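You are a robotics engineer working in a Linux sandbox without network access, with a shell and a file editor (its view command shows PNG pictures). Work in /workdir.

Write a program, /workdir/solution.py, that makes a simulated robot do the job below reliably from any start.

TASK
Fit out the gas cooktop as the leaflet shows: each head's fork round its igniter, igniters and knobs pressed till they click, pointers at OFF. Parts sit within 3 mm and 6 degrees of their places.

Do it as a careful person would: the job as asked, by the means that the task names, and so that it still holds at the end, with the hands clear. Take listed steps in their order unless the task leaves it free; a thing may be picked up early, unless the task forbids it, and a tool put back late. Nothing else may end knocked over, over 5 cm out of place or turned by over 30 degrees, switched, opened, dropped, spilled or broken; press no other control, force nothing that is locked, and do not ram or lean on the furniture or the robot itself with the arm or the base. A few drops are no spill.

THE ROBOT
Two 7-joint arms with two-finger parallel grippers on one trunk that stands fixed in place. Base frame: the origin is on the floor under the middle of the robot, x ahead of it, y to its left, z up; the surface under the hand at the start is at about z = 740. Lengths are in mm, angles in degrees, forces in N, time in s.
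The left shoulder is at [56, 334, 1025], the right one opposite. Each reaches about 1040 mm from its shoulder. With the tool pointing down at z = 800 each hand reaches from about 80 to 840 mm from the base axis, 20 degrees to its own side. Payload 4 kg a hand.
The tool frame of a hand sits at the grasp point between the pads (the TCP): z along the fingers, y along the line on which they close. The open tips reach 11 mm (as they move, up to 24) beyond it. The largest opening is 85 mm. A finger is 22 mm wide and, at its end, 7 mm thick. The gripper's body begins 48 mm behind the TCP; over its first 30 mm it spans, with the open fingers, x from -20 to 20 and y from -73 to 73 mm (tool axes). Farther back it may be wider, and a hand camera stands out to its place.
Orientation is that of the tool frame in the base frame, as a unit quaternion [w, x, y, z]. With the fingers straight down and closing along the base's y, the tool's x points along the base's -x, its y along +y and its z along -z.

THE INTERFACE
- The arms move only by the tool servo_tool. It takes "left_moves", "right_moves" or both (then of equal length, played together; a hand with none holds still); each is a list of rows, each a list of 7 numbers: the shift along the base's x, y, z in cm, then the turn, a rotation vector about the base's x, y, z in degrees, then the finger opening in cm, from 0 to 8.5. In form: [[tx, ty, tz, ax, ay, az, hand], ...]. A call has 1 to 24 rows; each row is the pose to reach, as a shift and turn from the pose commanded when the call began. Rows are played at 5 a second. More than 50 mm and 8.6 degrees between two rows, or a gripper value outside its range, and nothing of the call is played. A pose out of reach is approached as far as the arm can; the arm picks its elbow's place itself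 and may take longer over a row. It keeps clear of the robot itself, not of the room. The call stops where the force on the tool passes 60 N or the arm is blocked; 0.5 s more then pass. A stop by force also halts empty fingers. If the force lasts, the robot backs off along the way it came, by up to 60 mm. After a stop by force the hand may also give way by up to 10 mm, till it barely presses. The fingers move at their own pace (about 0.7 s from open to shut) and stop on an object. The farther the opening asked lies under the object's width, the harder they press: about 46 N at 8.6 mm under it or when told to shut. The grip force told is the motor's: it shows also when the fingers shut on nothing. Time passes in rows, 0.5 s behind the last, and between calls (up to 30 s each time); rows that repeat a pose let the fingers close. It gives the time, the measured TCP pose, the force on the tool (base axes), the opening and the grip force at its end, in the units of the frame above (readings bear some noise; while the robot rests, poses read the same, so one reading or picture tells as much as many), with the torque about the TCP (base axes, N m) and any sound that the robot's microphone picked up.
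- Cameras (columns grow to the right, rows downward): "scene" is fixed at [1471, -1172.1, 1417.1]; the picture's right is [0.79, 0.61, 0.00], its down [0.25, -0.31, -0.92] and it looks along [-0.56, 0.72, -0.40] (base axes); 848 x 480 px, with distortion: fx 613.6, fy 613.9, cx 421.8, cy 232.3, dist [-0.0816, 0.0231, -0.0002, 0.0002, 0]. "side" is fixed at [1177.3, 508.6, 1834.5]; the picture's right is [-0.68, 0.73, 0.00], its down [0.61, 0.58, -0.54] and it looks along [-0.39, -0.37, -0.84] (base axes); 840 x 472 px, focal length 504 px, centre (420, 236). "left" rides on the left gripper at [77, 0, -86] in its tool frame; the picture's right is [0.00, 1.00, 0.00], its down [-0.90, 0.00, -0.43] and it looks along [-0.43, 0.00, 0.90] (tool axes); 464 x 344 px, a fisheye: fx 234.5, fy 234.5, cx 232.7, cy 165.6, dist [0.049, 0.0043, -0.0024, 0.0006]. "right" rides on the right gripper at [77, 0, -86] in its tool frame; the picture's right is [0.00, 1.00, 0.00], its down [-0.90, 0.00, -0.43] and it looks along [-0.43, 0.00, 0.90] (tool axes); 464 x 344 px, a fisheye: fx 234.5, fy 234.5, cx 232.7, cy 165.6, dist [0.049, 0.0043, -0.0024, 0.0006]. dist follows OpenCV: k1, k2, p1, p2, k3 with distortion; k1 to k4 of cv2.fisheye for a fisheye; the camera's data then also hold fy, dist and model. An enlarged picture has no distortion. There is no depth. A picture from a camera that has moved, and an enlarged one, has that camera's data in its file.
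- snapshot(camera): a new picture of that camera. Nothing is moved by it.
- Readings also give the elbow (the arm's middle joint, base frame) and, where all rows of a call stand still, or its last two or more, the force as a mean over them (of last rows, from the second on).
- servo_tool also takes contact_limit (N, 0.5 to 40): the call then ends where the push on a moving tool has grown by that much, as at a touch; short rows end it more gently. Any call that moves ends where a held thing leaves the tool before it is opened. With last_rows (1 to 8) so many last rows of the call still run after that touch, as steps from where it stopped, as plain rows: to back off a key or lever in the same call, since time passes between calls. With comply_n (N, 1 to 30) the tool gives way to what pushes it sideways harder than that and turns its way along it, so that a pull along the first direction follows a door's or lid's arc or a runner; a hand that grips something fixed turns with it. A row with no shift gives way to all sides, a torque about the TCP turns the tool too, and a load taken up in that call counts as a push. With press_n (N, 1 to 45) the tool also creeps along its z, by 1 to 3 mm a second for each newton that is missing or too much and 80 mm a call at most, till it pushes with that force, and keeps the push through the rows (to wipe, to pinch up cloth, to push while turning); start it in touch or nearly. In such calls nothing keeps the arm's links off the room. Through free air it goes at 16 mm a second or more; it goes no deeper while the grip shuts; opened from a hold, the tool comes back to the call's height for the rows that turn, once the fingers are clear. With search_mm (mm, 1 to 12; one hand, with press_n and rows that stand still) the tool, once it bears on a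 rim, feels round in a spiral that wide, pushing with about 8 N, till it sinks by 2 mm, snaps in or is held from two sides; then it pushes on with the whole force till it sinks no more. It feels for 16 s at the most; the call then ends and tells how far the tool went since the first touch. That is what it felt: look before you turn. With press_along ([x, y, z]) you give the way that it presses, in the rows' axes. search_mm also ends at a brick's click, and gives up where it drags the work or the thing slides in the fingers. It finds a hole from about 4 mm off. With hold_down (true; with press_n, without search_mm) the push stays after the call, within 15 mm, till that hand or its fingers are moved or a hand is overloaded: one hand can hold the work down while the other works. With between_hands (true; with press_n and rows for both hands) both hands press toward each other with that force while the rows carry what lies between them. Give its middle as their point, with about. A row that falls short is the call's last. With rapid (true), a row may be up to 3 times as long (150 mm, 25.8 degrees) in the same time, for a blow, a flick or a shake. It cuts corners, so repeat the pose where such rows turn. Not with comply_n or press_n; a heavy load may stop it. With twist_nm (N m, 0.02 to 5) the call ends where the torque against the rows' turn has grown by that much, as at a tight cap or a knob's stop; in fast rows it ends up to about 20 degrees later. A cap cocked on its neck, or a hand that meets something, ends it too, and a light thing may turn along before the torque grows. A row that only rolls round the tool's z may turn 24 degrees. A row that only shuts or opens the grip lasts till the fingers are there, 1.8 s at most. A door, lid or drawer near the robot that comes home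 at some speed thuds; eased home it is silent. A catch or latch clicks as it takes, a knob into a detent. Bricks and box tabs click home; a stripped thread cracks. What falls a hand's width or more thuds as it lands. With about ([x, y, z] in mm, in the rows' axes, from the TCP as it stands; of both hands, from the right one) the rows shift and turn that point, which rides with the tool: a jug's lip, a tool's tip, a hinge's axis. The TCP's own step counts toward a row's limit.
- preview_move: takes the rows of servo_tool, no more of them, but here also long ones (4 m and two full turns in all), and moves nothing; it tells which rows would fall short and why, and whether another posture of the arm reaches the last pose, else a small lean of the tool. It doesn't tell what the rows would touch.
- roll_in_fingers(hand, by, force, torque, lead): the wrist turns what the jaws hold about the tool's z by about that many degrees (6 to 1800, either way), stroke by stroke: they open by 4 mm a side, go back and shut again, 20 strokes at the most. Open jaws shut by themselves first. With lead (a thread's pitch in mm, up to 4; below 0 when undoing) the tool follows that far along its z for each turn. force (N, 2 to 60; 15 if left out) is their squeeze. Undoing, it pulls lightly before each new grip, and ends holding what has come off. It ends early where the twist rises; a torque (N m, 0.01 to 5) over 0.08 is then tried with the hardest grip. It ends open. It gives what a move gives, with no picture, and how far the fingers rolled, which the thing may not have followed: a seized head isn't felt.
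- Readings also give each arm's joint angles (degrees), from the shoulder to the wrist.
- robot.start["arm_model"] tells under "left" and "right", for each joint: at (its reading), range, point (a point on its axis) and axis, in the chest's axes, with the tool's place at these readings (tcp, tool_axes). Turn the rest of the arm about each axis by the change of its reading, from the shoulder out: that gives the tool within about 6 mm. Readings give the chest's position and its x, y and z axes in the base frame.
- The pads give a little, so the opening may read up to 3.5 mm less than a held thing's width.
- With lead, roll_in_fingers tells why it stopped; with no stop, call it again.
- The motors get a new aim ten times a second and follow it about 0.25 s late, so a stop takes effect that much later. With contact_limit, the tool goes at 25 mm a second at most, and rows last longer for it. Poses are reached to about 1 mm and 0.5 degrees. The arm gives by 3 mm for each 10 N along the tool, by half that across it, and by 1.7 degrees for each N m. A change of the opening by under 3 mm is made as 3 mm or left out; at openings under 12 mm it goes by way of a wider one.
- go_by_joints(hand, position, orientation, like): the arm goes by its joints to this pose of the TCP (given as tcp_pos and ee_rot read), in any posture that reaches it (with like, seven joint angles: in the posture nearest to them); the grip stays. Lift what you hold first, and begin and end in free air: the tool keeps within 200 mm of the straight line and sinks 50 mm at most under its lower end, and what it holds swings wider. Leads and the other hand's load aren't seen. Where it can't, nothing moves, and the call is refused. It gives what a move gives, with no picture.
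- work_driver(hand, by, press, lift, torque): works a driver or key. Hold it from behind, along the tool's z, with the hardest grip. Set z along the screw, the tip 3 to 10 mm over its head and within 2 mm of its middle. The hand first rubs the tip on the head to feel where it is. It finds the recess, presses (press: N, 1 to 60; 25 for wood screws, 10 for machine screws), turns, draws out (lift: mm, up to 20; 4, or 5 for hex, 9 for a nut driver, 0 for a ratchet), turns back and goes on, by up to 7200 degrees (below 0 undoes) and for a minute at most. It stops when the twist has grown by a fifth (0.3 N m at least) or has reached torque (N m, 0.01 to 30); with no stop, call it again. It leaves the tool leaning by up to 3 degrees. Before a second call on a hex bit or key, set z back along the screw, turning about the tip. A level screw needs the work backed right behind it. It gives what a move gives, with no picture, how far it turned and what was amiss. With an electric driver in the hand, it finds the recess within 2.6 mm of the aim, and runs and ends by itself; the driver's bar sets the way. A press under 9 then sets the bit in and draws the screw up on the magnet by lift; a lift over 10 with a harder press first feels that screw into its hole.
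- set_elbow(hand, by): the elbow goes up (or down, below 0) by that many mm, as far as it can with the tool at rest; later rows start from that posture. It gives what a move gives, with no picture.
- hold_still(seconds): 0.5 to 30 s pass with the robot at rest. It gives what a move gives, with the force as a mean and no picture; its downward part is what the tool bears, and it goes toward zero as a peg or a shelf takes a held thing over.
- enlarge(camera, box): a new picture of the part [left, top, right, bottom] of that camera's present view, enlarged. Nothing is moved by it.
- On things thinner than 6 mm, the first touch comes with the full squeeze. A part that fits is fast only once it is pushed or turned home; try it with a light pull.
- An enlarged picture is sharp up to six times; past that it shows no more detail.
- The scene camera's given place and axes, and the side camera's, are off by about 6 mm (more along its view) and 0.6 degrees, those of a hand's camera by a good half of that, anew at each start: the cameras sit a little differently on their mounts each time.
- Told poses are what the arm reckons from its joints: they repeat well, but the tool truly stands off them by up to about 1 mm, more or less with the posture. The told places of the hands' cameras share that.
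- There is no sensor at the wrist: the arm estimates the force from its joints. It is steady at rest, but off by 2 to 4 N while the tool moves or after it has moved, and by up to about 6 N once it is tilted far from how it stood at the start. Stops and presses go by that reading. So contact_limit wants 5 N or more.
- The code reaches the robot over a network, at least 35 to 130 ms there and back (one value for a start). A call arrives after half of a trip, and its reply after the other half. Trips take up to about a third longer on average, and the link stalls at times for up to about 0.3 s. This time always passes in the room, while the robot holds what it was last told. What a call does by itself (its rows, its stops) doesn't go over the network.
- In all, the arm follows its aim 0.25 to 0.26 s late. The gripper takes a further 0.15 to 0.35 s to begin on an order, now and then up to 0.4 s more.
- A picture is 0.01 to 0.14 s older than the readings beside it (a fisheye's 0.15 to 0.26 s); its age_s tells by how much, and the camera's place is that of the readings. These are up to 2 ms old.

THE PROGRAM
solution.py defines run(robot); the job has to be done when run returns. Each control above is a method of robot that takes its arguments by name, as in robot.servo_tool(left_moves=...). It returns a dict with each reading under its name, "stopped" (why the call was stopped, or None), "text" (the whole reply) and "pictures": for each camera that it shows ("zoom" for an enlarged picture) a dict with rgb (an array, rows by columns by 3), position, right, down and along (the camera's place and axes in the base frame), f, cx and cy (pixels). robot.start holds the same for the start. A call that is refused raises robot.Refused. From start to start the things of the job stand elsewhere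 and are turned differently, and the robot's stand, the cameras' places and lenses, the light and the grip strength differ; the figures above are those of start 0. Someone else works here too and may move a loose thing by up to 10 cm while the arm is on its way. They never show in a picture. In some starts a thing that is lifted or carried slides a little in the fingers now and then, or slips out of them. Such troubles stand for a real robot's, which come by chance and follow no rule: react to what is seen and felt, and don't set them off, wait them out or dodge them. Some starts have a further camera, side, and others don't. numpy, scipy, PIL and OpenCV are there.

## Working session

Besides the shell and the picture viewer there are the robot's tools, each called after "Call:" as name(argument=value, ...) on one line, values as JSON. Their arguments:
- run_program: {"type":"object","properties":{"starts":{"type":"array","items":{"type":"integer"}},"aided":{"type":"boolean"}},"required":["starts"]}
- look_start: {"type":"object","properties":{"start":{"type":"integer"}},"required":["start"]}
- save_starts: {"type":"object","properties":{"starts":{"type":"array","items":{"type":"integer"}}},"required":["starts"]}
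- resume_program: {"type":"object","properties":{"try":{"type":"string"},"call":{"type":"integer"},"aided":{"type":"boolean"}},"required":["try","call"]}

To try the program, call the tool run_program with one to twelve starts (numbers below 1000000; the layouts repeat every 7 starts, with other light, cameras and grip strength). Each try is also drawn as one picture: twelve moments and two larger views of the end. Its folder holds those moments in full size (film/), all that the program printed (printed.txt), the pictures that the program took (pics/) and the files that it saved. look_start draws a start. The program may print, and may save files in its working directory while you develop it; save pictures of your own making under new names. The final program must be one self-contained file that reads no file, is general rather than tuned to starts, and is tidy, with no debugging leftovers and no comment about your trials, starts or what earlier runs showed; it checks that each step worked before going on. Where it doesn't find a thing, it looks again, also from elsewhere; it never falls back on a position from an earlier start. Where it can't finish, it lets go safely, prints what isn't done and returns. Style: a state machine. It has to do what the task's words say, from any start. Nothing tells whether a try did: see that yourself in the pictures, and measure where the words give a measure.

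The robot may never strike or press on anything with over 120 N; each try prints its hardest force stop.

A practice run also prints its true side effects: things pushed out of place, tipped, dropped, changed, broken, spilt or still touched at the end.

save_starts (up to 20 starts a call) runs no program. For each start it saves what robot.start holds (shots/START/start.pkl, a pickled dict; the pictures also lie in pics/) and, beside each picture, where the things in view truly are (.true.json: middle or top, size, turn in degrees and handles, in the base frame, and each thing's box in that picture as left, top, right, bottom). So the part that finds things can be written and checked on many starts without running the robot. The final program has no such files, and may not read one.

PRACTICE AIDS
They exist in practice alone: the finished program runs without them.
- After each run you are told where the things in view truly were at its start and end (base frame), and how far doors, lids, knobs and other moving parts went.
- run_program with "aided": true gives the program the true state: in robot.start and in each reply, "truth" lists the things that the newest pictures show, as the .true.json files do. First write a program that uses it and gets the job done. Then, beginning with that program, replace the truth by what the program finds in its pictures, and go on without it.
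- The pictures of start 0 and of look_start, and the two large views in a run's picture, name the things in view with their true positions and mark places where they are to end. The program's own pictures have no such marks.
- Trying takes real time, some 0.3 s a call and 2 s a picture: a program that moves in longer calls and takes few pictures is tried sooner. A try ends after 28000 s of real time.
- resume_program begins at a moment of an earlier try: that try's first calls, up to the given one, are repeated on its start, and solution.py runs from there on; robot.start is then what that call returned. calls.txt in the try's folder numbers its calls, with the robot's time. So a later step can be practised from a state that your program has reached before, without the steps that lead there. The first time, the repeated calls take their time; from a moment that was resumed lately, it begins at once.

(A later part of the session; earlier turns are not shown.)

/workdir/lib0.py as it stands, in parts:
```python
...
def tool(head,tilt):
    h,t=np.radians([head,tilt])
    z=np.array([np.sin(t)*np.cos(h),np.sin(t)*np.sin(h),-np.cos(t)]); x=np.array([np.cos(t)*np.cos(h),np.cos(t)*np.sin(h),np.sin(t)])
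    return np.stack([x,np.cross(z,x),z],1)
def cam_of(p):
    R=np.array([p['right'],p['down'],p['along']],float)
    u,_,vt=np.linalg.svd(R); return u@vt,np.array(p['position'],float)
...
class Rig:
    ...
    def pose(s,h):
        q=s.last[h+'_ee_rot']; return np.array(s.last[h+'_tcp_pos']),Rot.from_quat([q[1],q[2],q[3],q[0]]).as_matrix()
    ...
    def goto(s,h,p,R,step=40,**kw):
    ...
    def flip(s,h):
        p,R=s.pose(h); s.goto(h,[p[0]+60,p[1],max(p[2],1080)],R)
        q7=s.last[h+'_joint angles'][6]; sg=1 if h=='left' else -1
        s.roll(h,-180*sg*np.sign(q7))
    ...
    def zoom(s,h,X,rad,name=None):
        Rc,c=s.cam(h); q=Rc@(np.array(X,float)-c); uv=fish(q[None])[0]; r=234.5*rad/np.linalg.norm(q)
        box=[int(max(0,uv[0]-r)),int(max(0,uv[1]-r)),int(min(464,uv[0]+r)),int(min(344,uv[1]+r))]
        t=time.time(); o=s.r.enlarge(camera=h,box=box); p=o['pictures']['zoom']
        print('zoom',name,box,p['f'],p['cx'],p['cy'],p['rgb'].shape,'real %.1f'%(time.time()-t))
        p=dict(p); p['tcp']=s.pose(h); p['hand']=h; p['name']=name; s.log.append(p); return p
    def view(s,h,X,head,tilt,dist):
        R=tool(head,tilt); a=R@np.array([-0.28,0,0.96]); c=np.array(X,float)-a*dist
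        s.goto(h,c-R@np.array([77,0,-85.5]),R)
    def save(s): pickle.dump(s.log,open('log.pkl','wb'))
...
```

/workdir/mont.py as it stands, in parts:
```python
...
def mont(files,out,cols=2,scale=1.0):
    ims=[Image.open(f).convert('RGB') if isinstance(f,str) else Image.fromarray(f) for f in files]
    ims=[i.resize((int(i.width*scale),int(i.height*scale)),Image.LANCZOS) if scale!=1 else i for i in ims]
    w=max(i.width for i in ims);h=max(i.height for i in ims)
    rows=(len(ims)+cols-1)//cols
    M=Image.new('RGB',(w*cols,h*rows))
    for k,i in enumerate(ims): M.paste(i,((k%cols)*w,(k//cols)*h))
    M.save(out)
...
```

```bash
cd /workdir; R=runs/003_start1; head -c 3500 $R/printed.txt; python3 -c "
import pickle; from mont import mont
L=pickle.load(open('$R/log.pkl','rb')); print([p['name'] for p in L])
mont([p['rgb'] for p in L[:12]],'v/a.png',4); mont([p['rgb'] for p in L[12:]],'v/b.png',4)"
```

```text
[{'name': 'gas cooktop', 'centre': [655.0, 12.0, 772.0], 'size': [440.0, 440.0, 64.0], 'yaw': 90.0, 'tilt': 0, 'foot_top_z': [740.0, 804.0]}, {'name': 'large burner head', 'centre': [805.0, -306.0, 746.0], 'size': [62.0, 79.0, 12.0], 'yaw': 78.0, 'tilt': 0, 'foot_top_z': [740.0, 752.0]}, {'name': 'large burner cap', 'centre': [412.0, -279.0, 746.0], 'size': [66.0, 66.0, 13.0], 'yaw': 80.0, 'tilt': 0, 'foot_top_z': [740.0, 753.0]}, {'name': 'pan grate', 'centre': [769.0, -488.0, 766.0], 'size': [181.0, 181.0, 52.0], 'yaw': 79.0, 'tilt': 0, 'foot_top_z': [740.0, 792.0]}, {'name': 'medium burner 
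servo left 3 {} t 1.2 pos [511.9, 301.5, 1095.8] F [-0.5, 0.0, 1.5] M [-0.02, -0.07, -0.05] w 85.1 0.0 q [-16.4, 22.2, -31.2, 72.8, 11.3, 88.0, 166.7] stop None [] real 0.7
   err [ 0.5 -0.6 -0.6] [0.   0.11 0.  ]
servo left 9 {} t 4.4 pos [511.0, 301.8, 1096.1] F [0.2, -0.9, 0.4] M [0.1, -0.04, -0.04] w 85.1 0.1 q [44.6, 29.9, 72.2, 75.5, -28.5, 94.1, 22.6] stop None [] real 1.9
servo right 3 {} t 5.5 pos [494.9, -150.2, 1087.9] F [0.7, 0.1, 1.6] M [-0.27, 0.02, 0.03] w 85.1 0.1 q [-0.4, 26.4, -38.6, 70.3, 16.0, 88.6, 144.5] stop None [] real 0.7
   err [ 0.4 -0.1 -0.2] [0.   0.11 0.  ]
servo right 9 {} t 8.7 pos [494.7, -149.9, 1088.3] F [0.3, 0.7, 0.4] M [-0.24, 0.0, -0.02] w 85.1 0.1 q [59.0, 30.9, 66.1, 72.7, -28.1, 93.5, 1.6] stop None [] real 2.0
servo right 8 {} t 11.0 pos [520.2, -420.4, 1049.9] F [0.1, -0.8, -0.8] M [-0.11, 0.12, -0.01] w 85.1 0.0 q [26.1, 31.0, 63.8, 79.3, -27.5, 86.3, 35.9] stop None [] real 1.2
   err [ 0.2 -0.4 -0.1] [-0.11  0.    0.  ]
servo left 8 {} t 13.2 pos [667.2, 275.1, 912.1] F [-0.7, -0.4, -0.3] M [0.08, -0.29, 0.16] w 85.1 0.1 q [41.8, 43.7, 59.9, 95.0, -57.3, 45.0, 38.3] stop None [] real 1.4
   err [0.36 0.1  0.15] [0.17 0.18 0.27]
zoom rack [170, 64, 296, 190] 799.0 230.5 376.2 (464, 464, 3) real 0.6
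zoom flame [111, 133, 183, 204] 1316.4 746.1 214.0 (464, 464, 3) real 0.5
zoom knob [151, 60, 209, 118] 1598.0 620.7 792.9 (464, 464, 3) real 0.4
servo left 8 {} t 15.6 pos [714.2, 352.3, 880.9] F [-0.2, -1.0, 0.5] M [0.17, -0.14, -0.03] w 85.1 0.0 q [0.6, 74.4, 43.5, 7.5, -41.4, 111.6, 5.0] stop None [] real 1.3
   err [-17.97 -27.7   10.47] [ -0.14 -13.41  -0.09]
zoom flame2 [159, 88, 249, 179] 1129.3 380.2 397.2 (464, 464, 3) real 0.5
zoom cap [224, 162, 290, 227] 1592.2 59.8 27.7 (464, 464, 3) real 0.5
servo left 6 {} t 19.2 pos [604.5, 494.1, 903.3] F [0.1, -0.9, 0.7] M [0.21, -0.09, 0.12] w 85.1 0.2 q [6.8, 36.0, 42.9, 97.2, -48.2, 45.7, 58.4] stop None [] real 2.4
   err [ 0.57 -0.9   0.53] [ 0.   -0.04  0.  ]
zoom wok [163, 59, 299, 195] 733.3 238.0 366.5 (464, 464, 3) real 0.7
servo left 7 {} t 21.8 pos [691.7, 494.4, 901.3] F [0.7, -0.4, 1.1] M [0.06, 0.07, -0.1] w 85.1 0.0 q [-11.2, 72.8, 40.4, 7.2, -35.9, 112.5, 16.6] stop None [] real 1.4
   err [-37.85  -0.6    0.8 ] [  0.07 -13.75   0.34]
zoom wok2 [161, 62, 302, 203] 708.3 235.9 343.8 (464, 464, 3) real 0.5
servo left 9 {} t 25.3 pos [401.3, 457.7, 1006.8] F [0.0, -1.8, 0.0] M [0.26, -0.17, 0.17] w 85.1 0.1 q [25.4, -0.8, 52.5, 117.2, -8.7, 49.4, 32.4] stop None [] real 1.7
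   err [ 0.25 -0.3   0.22] [ 0.05  0.13 -0.34]
zoom grate [143, 38, 321, 216] 533.7 233.8 337.6 (464, 464, 3) real 0.7
servo left 10 {} t 28.6 pos [488.4, 130.5, 977.0] F [0.0, -0.2, -0.7] M [0.05, -0.09, 0.06] w 85.1 0.0 q [49.1, 16.5, 29.6, 104.9, -10.6, 44.8, 4.7] stop None [] real 1.8
   err [-0.47  1.71  0.42] [ 0.08 -0.24  0.13]
zoom medium [132, 25, 335, 228] 451.3['rack', 'flame', 'knob', 'flame2', 'cap', 'wok', 'wok2', 'grate', 'medium', 'medium_z', 'small', 'small_z', 'mhead', 'shead', 'lhead', 'spindles', 'spindle', 'large', 'large_z']
```

View /workdir/v/a.png

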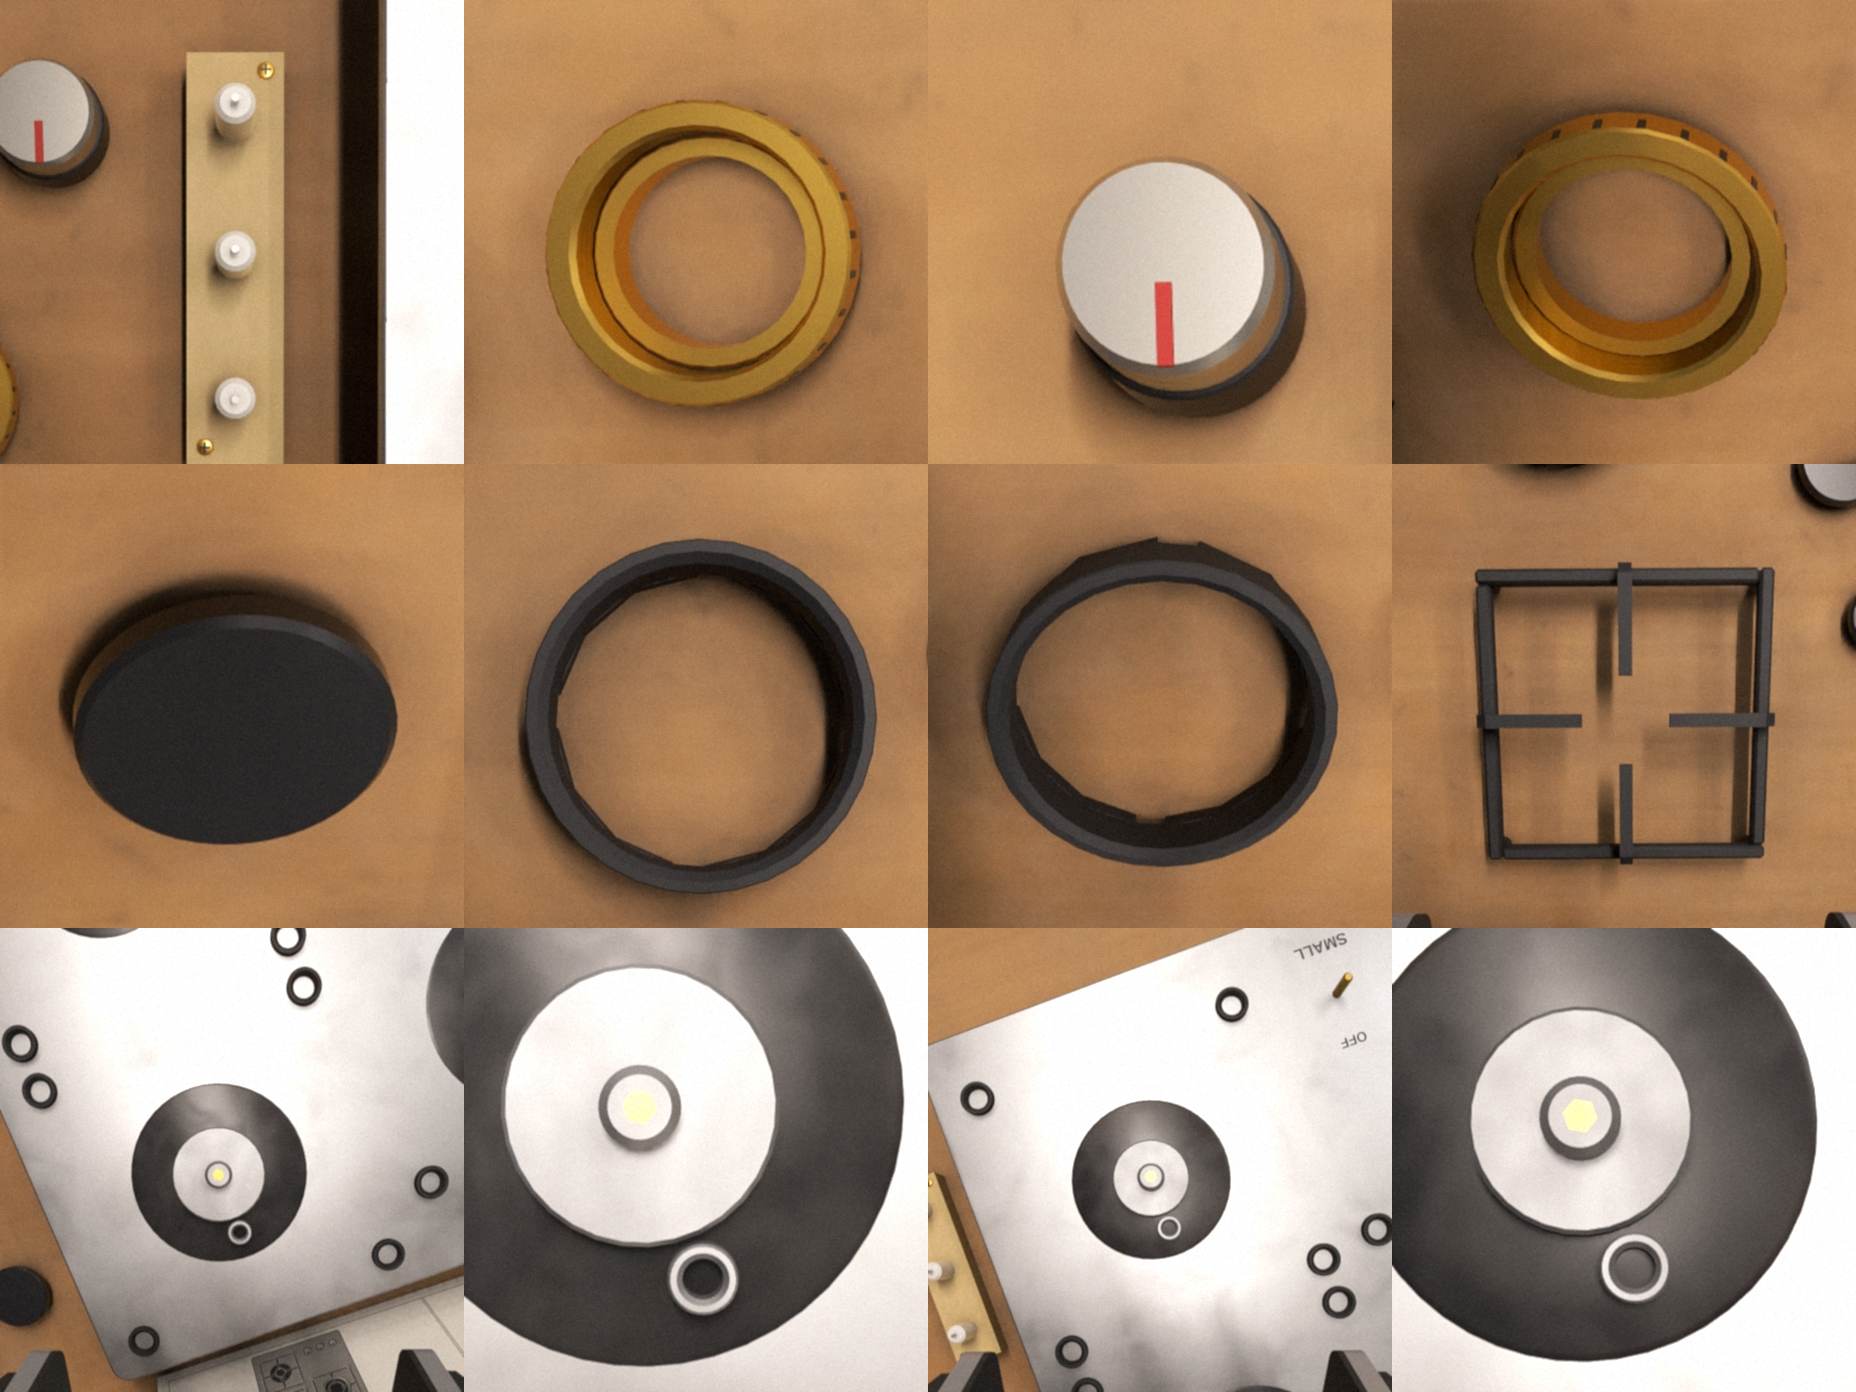

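View /workdir/v/b.png

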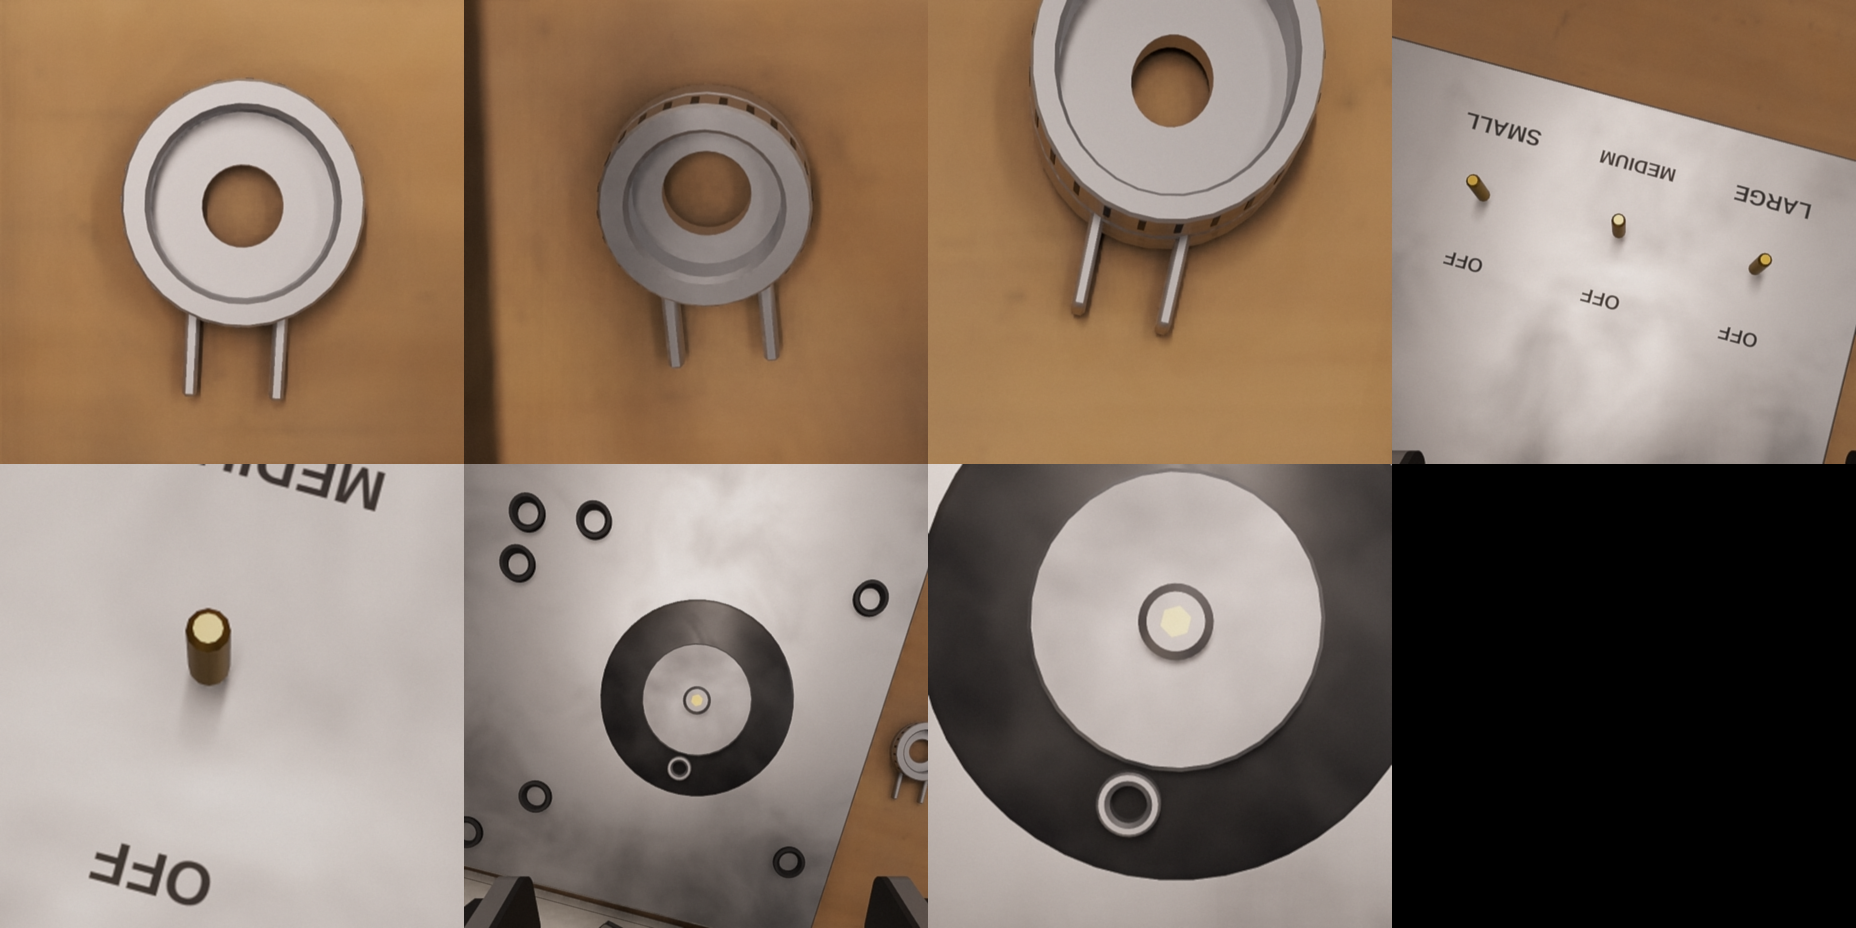

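```bash
cd /workdir; sed -i 's/^        print(.servo.,h,len(rows)/        s.say(h,rows,kw,r,t)\n        if verbose: print(r["text"], list(r))\n        return r\n    def say(s,h,rows,kw,r,t,verbose=False):\n        print("servo",h,len(rows)/' lib0.py; cat lib0.py > solution.py; cat >> solution.py <<'E'
def run(robot):
    g=Rig(robot)
    c=np.array([655,12.]); 
    def W(x,y,z): return np.array([c[0]-y,c[1]+x,z])
    def place(h,cam,head,tilt):
        R=tool(head,tilt); g.goto(h,np.array(cam,float)-R@np.array([77,0,-85.5]),R)
    try:
        g.flip('left'); g.flip('right')
        p,R=g.pose('right'); g.goto('right',[520,-420,1050],tool(0,0))
        h='left'
        place(h,[640,335,930],0,60); g.zoom(h,[785,275,765],25,'ign'); g.zoom(h,[786,337,755],32,'knob');g.zoom(h,[693,380,747],42,'flame')
        place(h,[550,440,960],30,50); g.zoom(h,[664,495,750],75,'wok')
        place(h,[600,100,1000],-10,30)
        place(h,[610,112,900],0,55); g.zoom(h,W(100,-75,780),45,'small');  g.zoom(h,W(100,-55,780),14,'socket');g.zoom(h,W(186,3,772),16,'cup')
        for head in (-80,-20,50):
            g.view(h,W(100,60,780),head,16,330); g.zoom(h,W(100,60,780),200,'cal'); g.zoom(h,W(100,130,780),62,'cal_m'); g.zoom(h,W(100,-75,780),62,'cal_s')
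        g.goto(h,[520,420,1050],tool(0,0))
        g.zoom(h,[450,458,780],125,'grate_l')
        h='right'
        place(h,[640,-400,1000],0,30)
        place(h,[640,-470,930],0,60); g.zoom(h,[769,-488,770],120,'grate'); g.zoom(h,[830,-488,780],45,'grate_z'); g.zoom(h,[860,-418,765],35,'grate_c')
        place(h,[690,-400,930],70,55); g.zoom(h,[682,-275,746],45,'mhead')
        place(h,[690,-200,930],20,55); g.zoom(h,W(-115,-157,780),22,'spindle')
        for head in (-50,20,85):
            g.view(h,W(-110,30,780),head,16,330); g.zoom(h,W(-110,30,780),200,'cal'); g.zoom(h,W(-110,90,780),65,'cal_l'); g.zoom(h,W(-115,-157,780),85,'cal_k')
        g.goto(h,[520,-420,1050],tool(0,0))
        for cam,X,r in (('scene',[664,495,750],70),('scene',[769,-488,770],130),('scene',[805,-306,750],60),('scene',[412,-279,750],60),('scene',W(-110,90,780),60),('scene',[786,337,755],60)):
            p=robot.start['pictures'][cam]; Rc,c0=cam_of(p); q=Rc@(np.array(X,float)-c0); u=p['f']*q[0]/q[2]+p['cx']; v=p['f']*q[1]/q[2]+p['cy']; k=r*p['f']/q[2]
            o=robot.enlarge(camera=cam,box=[int(u-k*1.5),int(v-k*.8),int(u+k*1.5),int(v+k*.8)]); z=dict(o['pictures']['zoom']); z['name']='scene'; g.log.append(z)
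    finally: g.save()
E
```

```text
(no output)
```

Call:
run_program(starts=[1])

```text
start 1: the program ran to its end; ended at 56 s after 58 calls; force stops 0; side effects: none; picture: runs/004_start1/film.png
truly, at the start (base frame, mm): gas cooktop middle [655.0, 12.0, 772.0], turned 90.0 degrees; large burner head middle [805.0, -306.0, 746.0], turned 78.0 degrees; large burner cap middle [412.0, -279.0, 746.0], turned 80.0 degrees; pan grate middle [769.0, -488.0, 766.0], turned 79.0 degrees; medium burner head middle [682.0, -275.0, 746.0], turned 87.0 degrees; medium burner cap middle [608.0, 322.0, 746.0], turned 74.0 degrees; pan grate middle [478.0, -460.0, 766.0], turned 98.0 degrees; small burner head middle [581.0, -260.0, 746.0], turned 95.0 degrees; small burner cap middle [514.0, 290.0, 746.0], turned 106.0 degrees; pan grate middle [450.0, 458.0, 766.0], turned 90.0 degrees; flame ring middle [693.0, 380.0, 747.0], turned 97.0 degrees; wok ring middle [664.0, 495.0, 752.0], turned 85.0 degrees; igniter middle [785.0, 275.0, 763.0], turned 90.0 degrees; burner knob middle [909.0, 331.0, 752.0], turned 88.0 degrees; igniter middle [740.0, 275.0, 763.0], turned 90.0 degrees; burner knob middle [786.0, 337.0, 752.0], turned 92.0 degrees
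truly, at the end (base frame, mm): gas cooktop middle [655.0, 12.0, 772.0], turned 90.0 degrees; large burner head middle [805.0, -306.0, 746.0], turned 78.0 degrees; large burner cap middle [412.0, -279.0, 746.0], turned 80.0 degrees; pan grate middle [769.0, -488.0, 766.0], turned 79.0 degrees; medium burner head middle [682.0, -275.0, 746.0], turned 87.0 degrees; medium burner cap middle [608.0, 322.0, 746.0], turned 74.0 degrees; pan grate middle [478.0, -460.0, 766.0], turned 98.0 degrees; small burner head middle [581.0, -260.0, 746.0], turned 95.0 degrees; small burner cap middle [514.0, 290.0, 746.0], turned 106.0 degrees; pan grate middle [450.0, 458.0, 766.0], turned 90.0 degrees; flame ring middle [693.0, 380.0, 747.0], turned 97.0 degrees; wok ring middle [664.0, 495.0, 752.0], turned 85.0 degrees; igniter middle [785.0, 275.0, 763.0], turned 90.0 degrees; burner knob middle [909.0, 331.0, 752.0], turned 88.0 degrees; igniter middle [740.0, 275.0, 763.0], turned 90.0 degrees; burner knob middle [786.0, 337.0, 752.0], turned 92.0 degrees
 0.7, 2.2] M [-0.11, 0.21, -0.22] w 85.1 0.1 q [3.0, 57.3, 35.9, 121.0, -147.7, 66.2, 146.4] stop None [] real 1.5
   err [-0.05 -0.2  -0.87] [0.04 0.1  0.16]
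zoom grate [116, 9, 390, 283] 302.8 188.5 273.5 (464, 464, 3) real 0.5
zoom grate_z [207, 50, 294, 137] 1107.9 138.3 599.7 (464, 464, 3) real 0.4
zoom grate_c [158, 59, 217, 117] 1609.8 567.6 802.2 (464, 464, 3) real 0.4
servo right 10 {} t 41.3 pos [698.3, -375.4, 817.3] F [2.2, 0.5, 3.1] M [-0.57, 0.16, 0.24] w 85.1 0.0 q [-11.1, 69.2, 36.4, 66.6, -85.8, 92.5, 134.7] stop None [] real 1.4
   err [-0.55  0.29 -0.58] [-0.05 -0.1  -0.06]
zoom mhead [131, 107, 226, 202] 1058.2 494.1 286.9 (464, 464, 3) real 0.6
servo right 8 {} t 43.5 pos [714.0, -191.5, 818.3] F [1.6, 0.9, 1.8] M [-0.28, 0.31, -0.15] w 85.1 0.1 q [33.6, 56.6, 39.9, 113.0, -145.2, 51.2, 134.0] stop None [] real 1.4
   err [-0.31 -0.35  0.42] [-0.03  0.36  0.14]
zoom spindle [154, 79, 201, 127] 1730.9 663.2 720.1 (464, 464, 3) real 0.5
servo right 11 {} t 47.2 pos [593.7, -60.0, 1007.3] F [0.7, -0.3, 0.6] M [-0.1, 0.18, 0.11] w 85.1 0.1 q [30.9, 41.0, -9.5, 56.5, -157.4, -83.0, 89.2] stop None [] real 1.9
   err [0.17 0.5  0.72] [-0.32 -0.09  0.01]
zoom cal [90, 0, 374, 269] 286.5 233.2 291.8 (464, 464, 3) real 0.7
zoom cal_l [219, 110, 310, 200] 1144.2 67.8 287.0 (464, 464, 3) real 0.4
zoom cal_k [85, 0, 190, 100] 695.4 593.5 664.6 (464, 464, 3) real 0.4
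servo right 10 {} t 49.9 pos [579.3, -115.0, 1006.3] F [-0.3, 0.5, 1.3] M [-0.2, -0.07, -0.21] w 85.1 0.0 q [-2.0, 30.9, -40.8, 82.6, -153.0, -59.1, 156.9] stop None [] real 1.2
   err [ 0.3  -0.26 -0.28] [-0.12 -0.02 -0.12]
zoom cal [89, 0, 374, 269] 285.2 234.3 291.7 (464, 464, 3) real 0.5
zoom cal_l [172, 121, 263, 212] 1160.9 310.6 227.2 (464, 464, 3) real 0.4
zoom cal_k [226, 0, 331, 64] 837.3 27.8 790.9 (464, 464, 3) real 0.4
servo right 10 {} t 52.7 pos [604.7, -134.4, 1005.4] F [0.5, 0.5, 0.9] M [-0.32, 0.0, 0.06] w 85.1 0.1 q [-9.2, 83.0, -133.7, 74.0, -83.1, -117.5, 175.4] stop None [] real 1.5
   err [-16.03  12.37  -1.18] [  0.58   0.29 -24.92]
zoom cal [91, 0, 375, 276] 286.5 231.1 285.8 (464, 464, 3) real 0.7
zoom cal_l [151, 109, 242, 200] 1138.2 417.8 289.5 (464, 464, 3) real 0.4
zoom cal_k [291, 23, 397, 129] 681.8 -173.9 563.0 (464, 464, 3) real 0.4
servo right 9 {} t 55.4 pos [519.5, -420.1, 1050.5] F [0.5, 0.8, 0.9] M [-0.28, 0.01, -0.12] w 85.1 0.1 q [-48.8, 55.1, -99.6, 76.3, -122.8, -105.7, 144.6] stop None [] real 1.5
   err [-0.5 -0.1  0.5] [-0.23  0.11 -0.34]
```

```bash
cd /workdir; R=runs/004_start1; grep servo $R/printed.txt | sed 's/F \[.*q \[/q [/' | cut -c1-130; python3 -c "
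import pickle; from mont import mont
L=pickle.load(open('$R/log.pkl','rb')); print([(i,p['name']) for i,p in enumerate(L)])
mont([p['rgb'] for p in L if not p['name'].startswith('cal') and p['name']!='scene' and p['name']!='grate_l'],'v/a.png',4); mont([p['rgb'] for p in L if p['name']=='scene'],'v/b.png',2)"
```

```text
servo left 3 {} t 1.2 pos [511.9, 301.5, 1095.8] q [-16.4, 22.2, -31.2, 72.8, 11.3, 88.0, 166.7] stop None [] real 0.7
servo left 9 {} t 4.4 pos [511.0, 301.8, 1096.1] q [44.6, 29.9, 72.2, 75.5, -28.5, 94.1, 22.6] stop None [] real 1.6
servo right 3 {} t 5.5 pos [494.9, -150.2, 1087.9] q [-0.4, 26.4, -38.6, 70.3, 16.0, 88.6, 144.5] stop None [] real 0.6
servo right 9 {} t 8.7 pos [494.7, -149.9, 1088.3] q [59.0, 30.9, 66.1, 72.7, -28.1, 93.5, 1.6] stop None [] real 2.3
servo right 8 {} t 11.0 pos [520.2, -420.4, 1049.9] q [26.1, 31.0, 63.8, 79.3, -27.5, 86.3, 35.9] stop None [] real 1.4
servo left 10 {} t 14.4 pos [675.4, 335.2, 820.7] q [44.8, 81.0, 72.7, 126.8, -156.6, 73.1, 103.2] stop None [] real 2.4
servo left 6 {} t 16.4 pos [563.8, 447.5, 846.3] q [47.4, 66.0, 76.2, 136.5, -141.1, 46.9, 90.3] stop None [] real 1.0
servo left 10 {} t 19.1 pos [576.8, 104.0, 887.7] q [69.8, 43.6, 64.6, 110.1, -70.0, 33.1, 42.7] stop None [] real 1.5
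servo left 5 {} t 22.5 pos [636.9, 107.4, 813.4] q [76.1, 74.4, 69.8, 119.2, -148.4, 36.9, 82.5] stop stopped in row 5 (left hand)
servo left 12 {} t 25.6 pos [586.6, 160.6, 1006.6] q [45.3, 46.2, 75.4, 76.1, -59.8, 93.5, 104.0] stop None [] real 1.9
servo left 9 {} t 28.2 pos [548.8, 128.6, 1006.7] q [69.9, 51.5, 98.0, 92.0, -62.8, 84.0, 46.9] stop None [] real 1.2
servo left 10 {} t 30.9 pos [563.3, 74.1, 1005.7] q [67.7, 67.0, 107.1, 67.9, -62.6, 101.6, -39.4] stop None [] real 1.3
servo left 10 {} t 33.8 pos [520.8, 420.2, 1050.7] q [31.4, 39.9, 83.1, 79.4, -39.7, 93.7, 46.5] stop None [] real 1.3
servo right 6 {} t 35.8 pos [616.1, -399.8, 888.3] q [15.9, 31.9, 36.8, 111.6, -68.5, 26.0, 71.0] stop None [] real 1.2
servo right 5 {} t 38.5 pos [675.5, -470.2, 819.7] q [3.0, 57.3, 35.9, 121.0, -147.7, 66.2, 146.4] stop None [] real 1.5
servo right 10 {} t 41.3 pos [698.3, -375.4, 817.3] q [-11.1, 69.2, 36.4, 66.6, -85.8, 92.5, 134.7] stop None [] real 1.4
servo right 8 {} t 43.5 pos [714.0, -191.5, 818.3] q [33.6, 56.6, 39.9, 113.0, -145.2, 51.2, 134.0] stop None [] real 1.4
servo right 11 {} t 47.2 pos [593.7, -60.0, 1007.3] q [30.9, 41.0, -9.5, 56.5, -157.4, -83.0, 89.2] stop None [] real 1.9
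servo right 10 {} t 49.9 pos [579.3, -115.0, 1006.3] q [-2.0, 30.9, -40.8, 82.6, -153.0, -59.1, 156.9] stop None [] real 1.2
servo right 10 {} t 52.7 pos [604.7, -134.4, 1005.4] q [-9.2, 83.0, -133.7, 74.0, -83.1, -117.5, 175.4] stop None [] real 1.5
servo right 9 {} t 55.4 pos [519.5, -420.1, 1050.5] q [-48.8, 55.1, -99.6, 76.3, -122.8, -105.7, 144.6] stop None [] real 1.5
[(0, 'ign'), (1, 'knob'), (2, 'flame'), (3, 'wok'), (4, 'small'), (5, 'socket'), (6, 'cup'), (7, 'cal'), (8, 'cal_m'), (9, 'cal_s'), (10, 'cal'), (11, 'cal_m'), (12, 'cal_s'), (13, 'cal'), (14, 'cal_m'), (15, 'cal_s'), (16, 'grate_l'), (17, 'grate'), (18, 'grate_z'), (19, 'grate_c'), (20, 'mhead'), (21, 'spindle'), (22, 'cal'), (23, 'cal_l'), (24, 'cal_k'), (25, 'cal'), (26, 'cal_l'), (27, 'cal_k'), (28, 'cal'), (29, 'cal_l'), (30, 'cal_k'), (31, 'scene'), (32, 'scene'), (33, 'scene'), (34, 'scene'), (35, 'scene'), (36, 'scene')]
```

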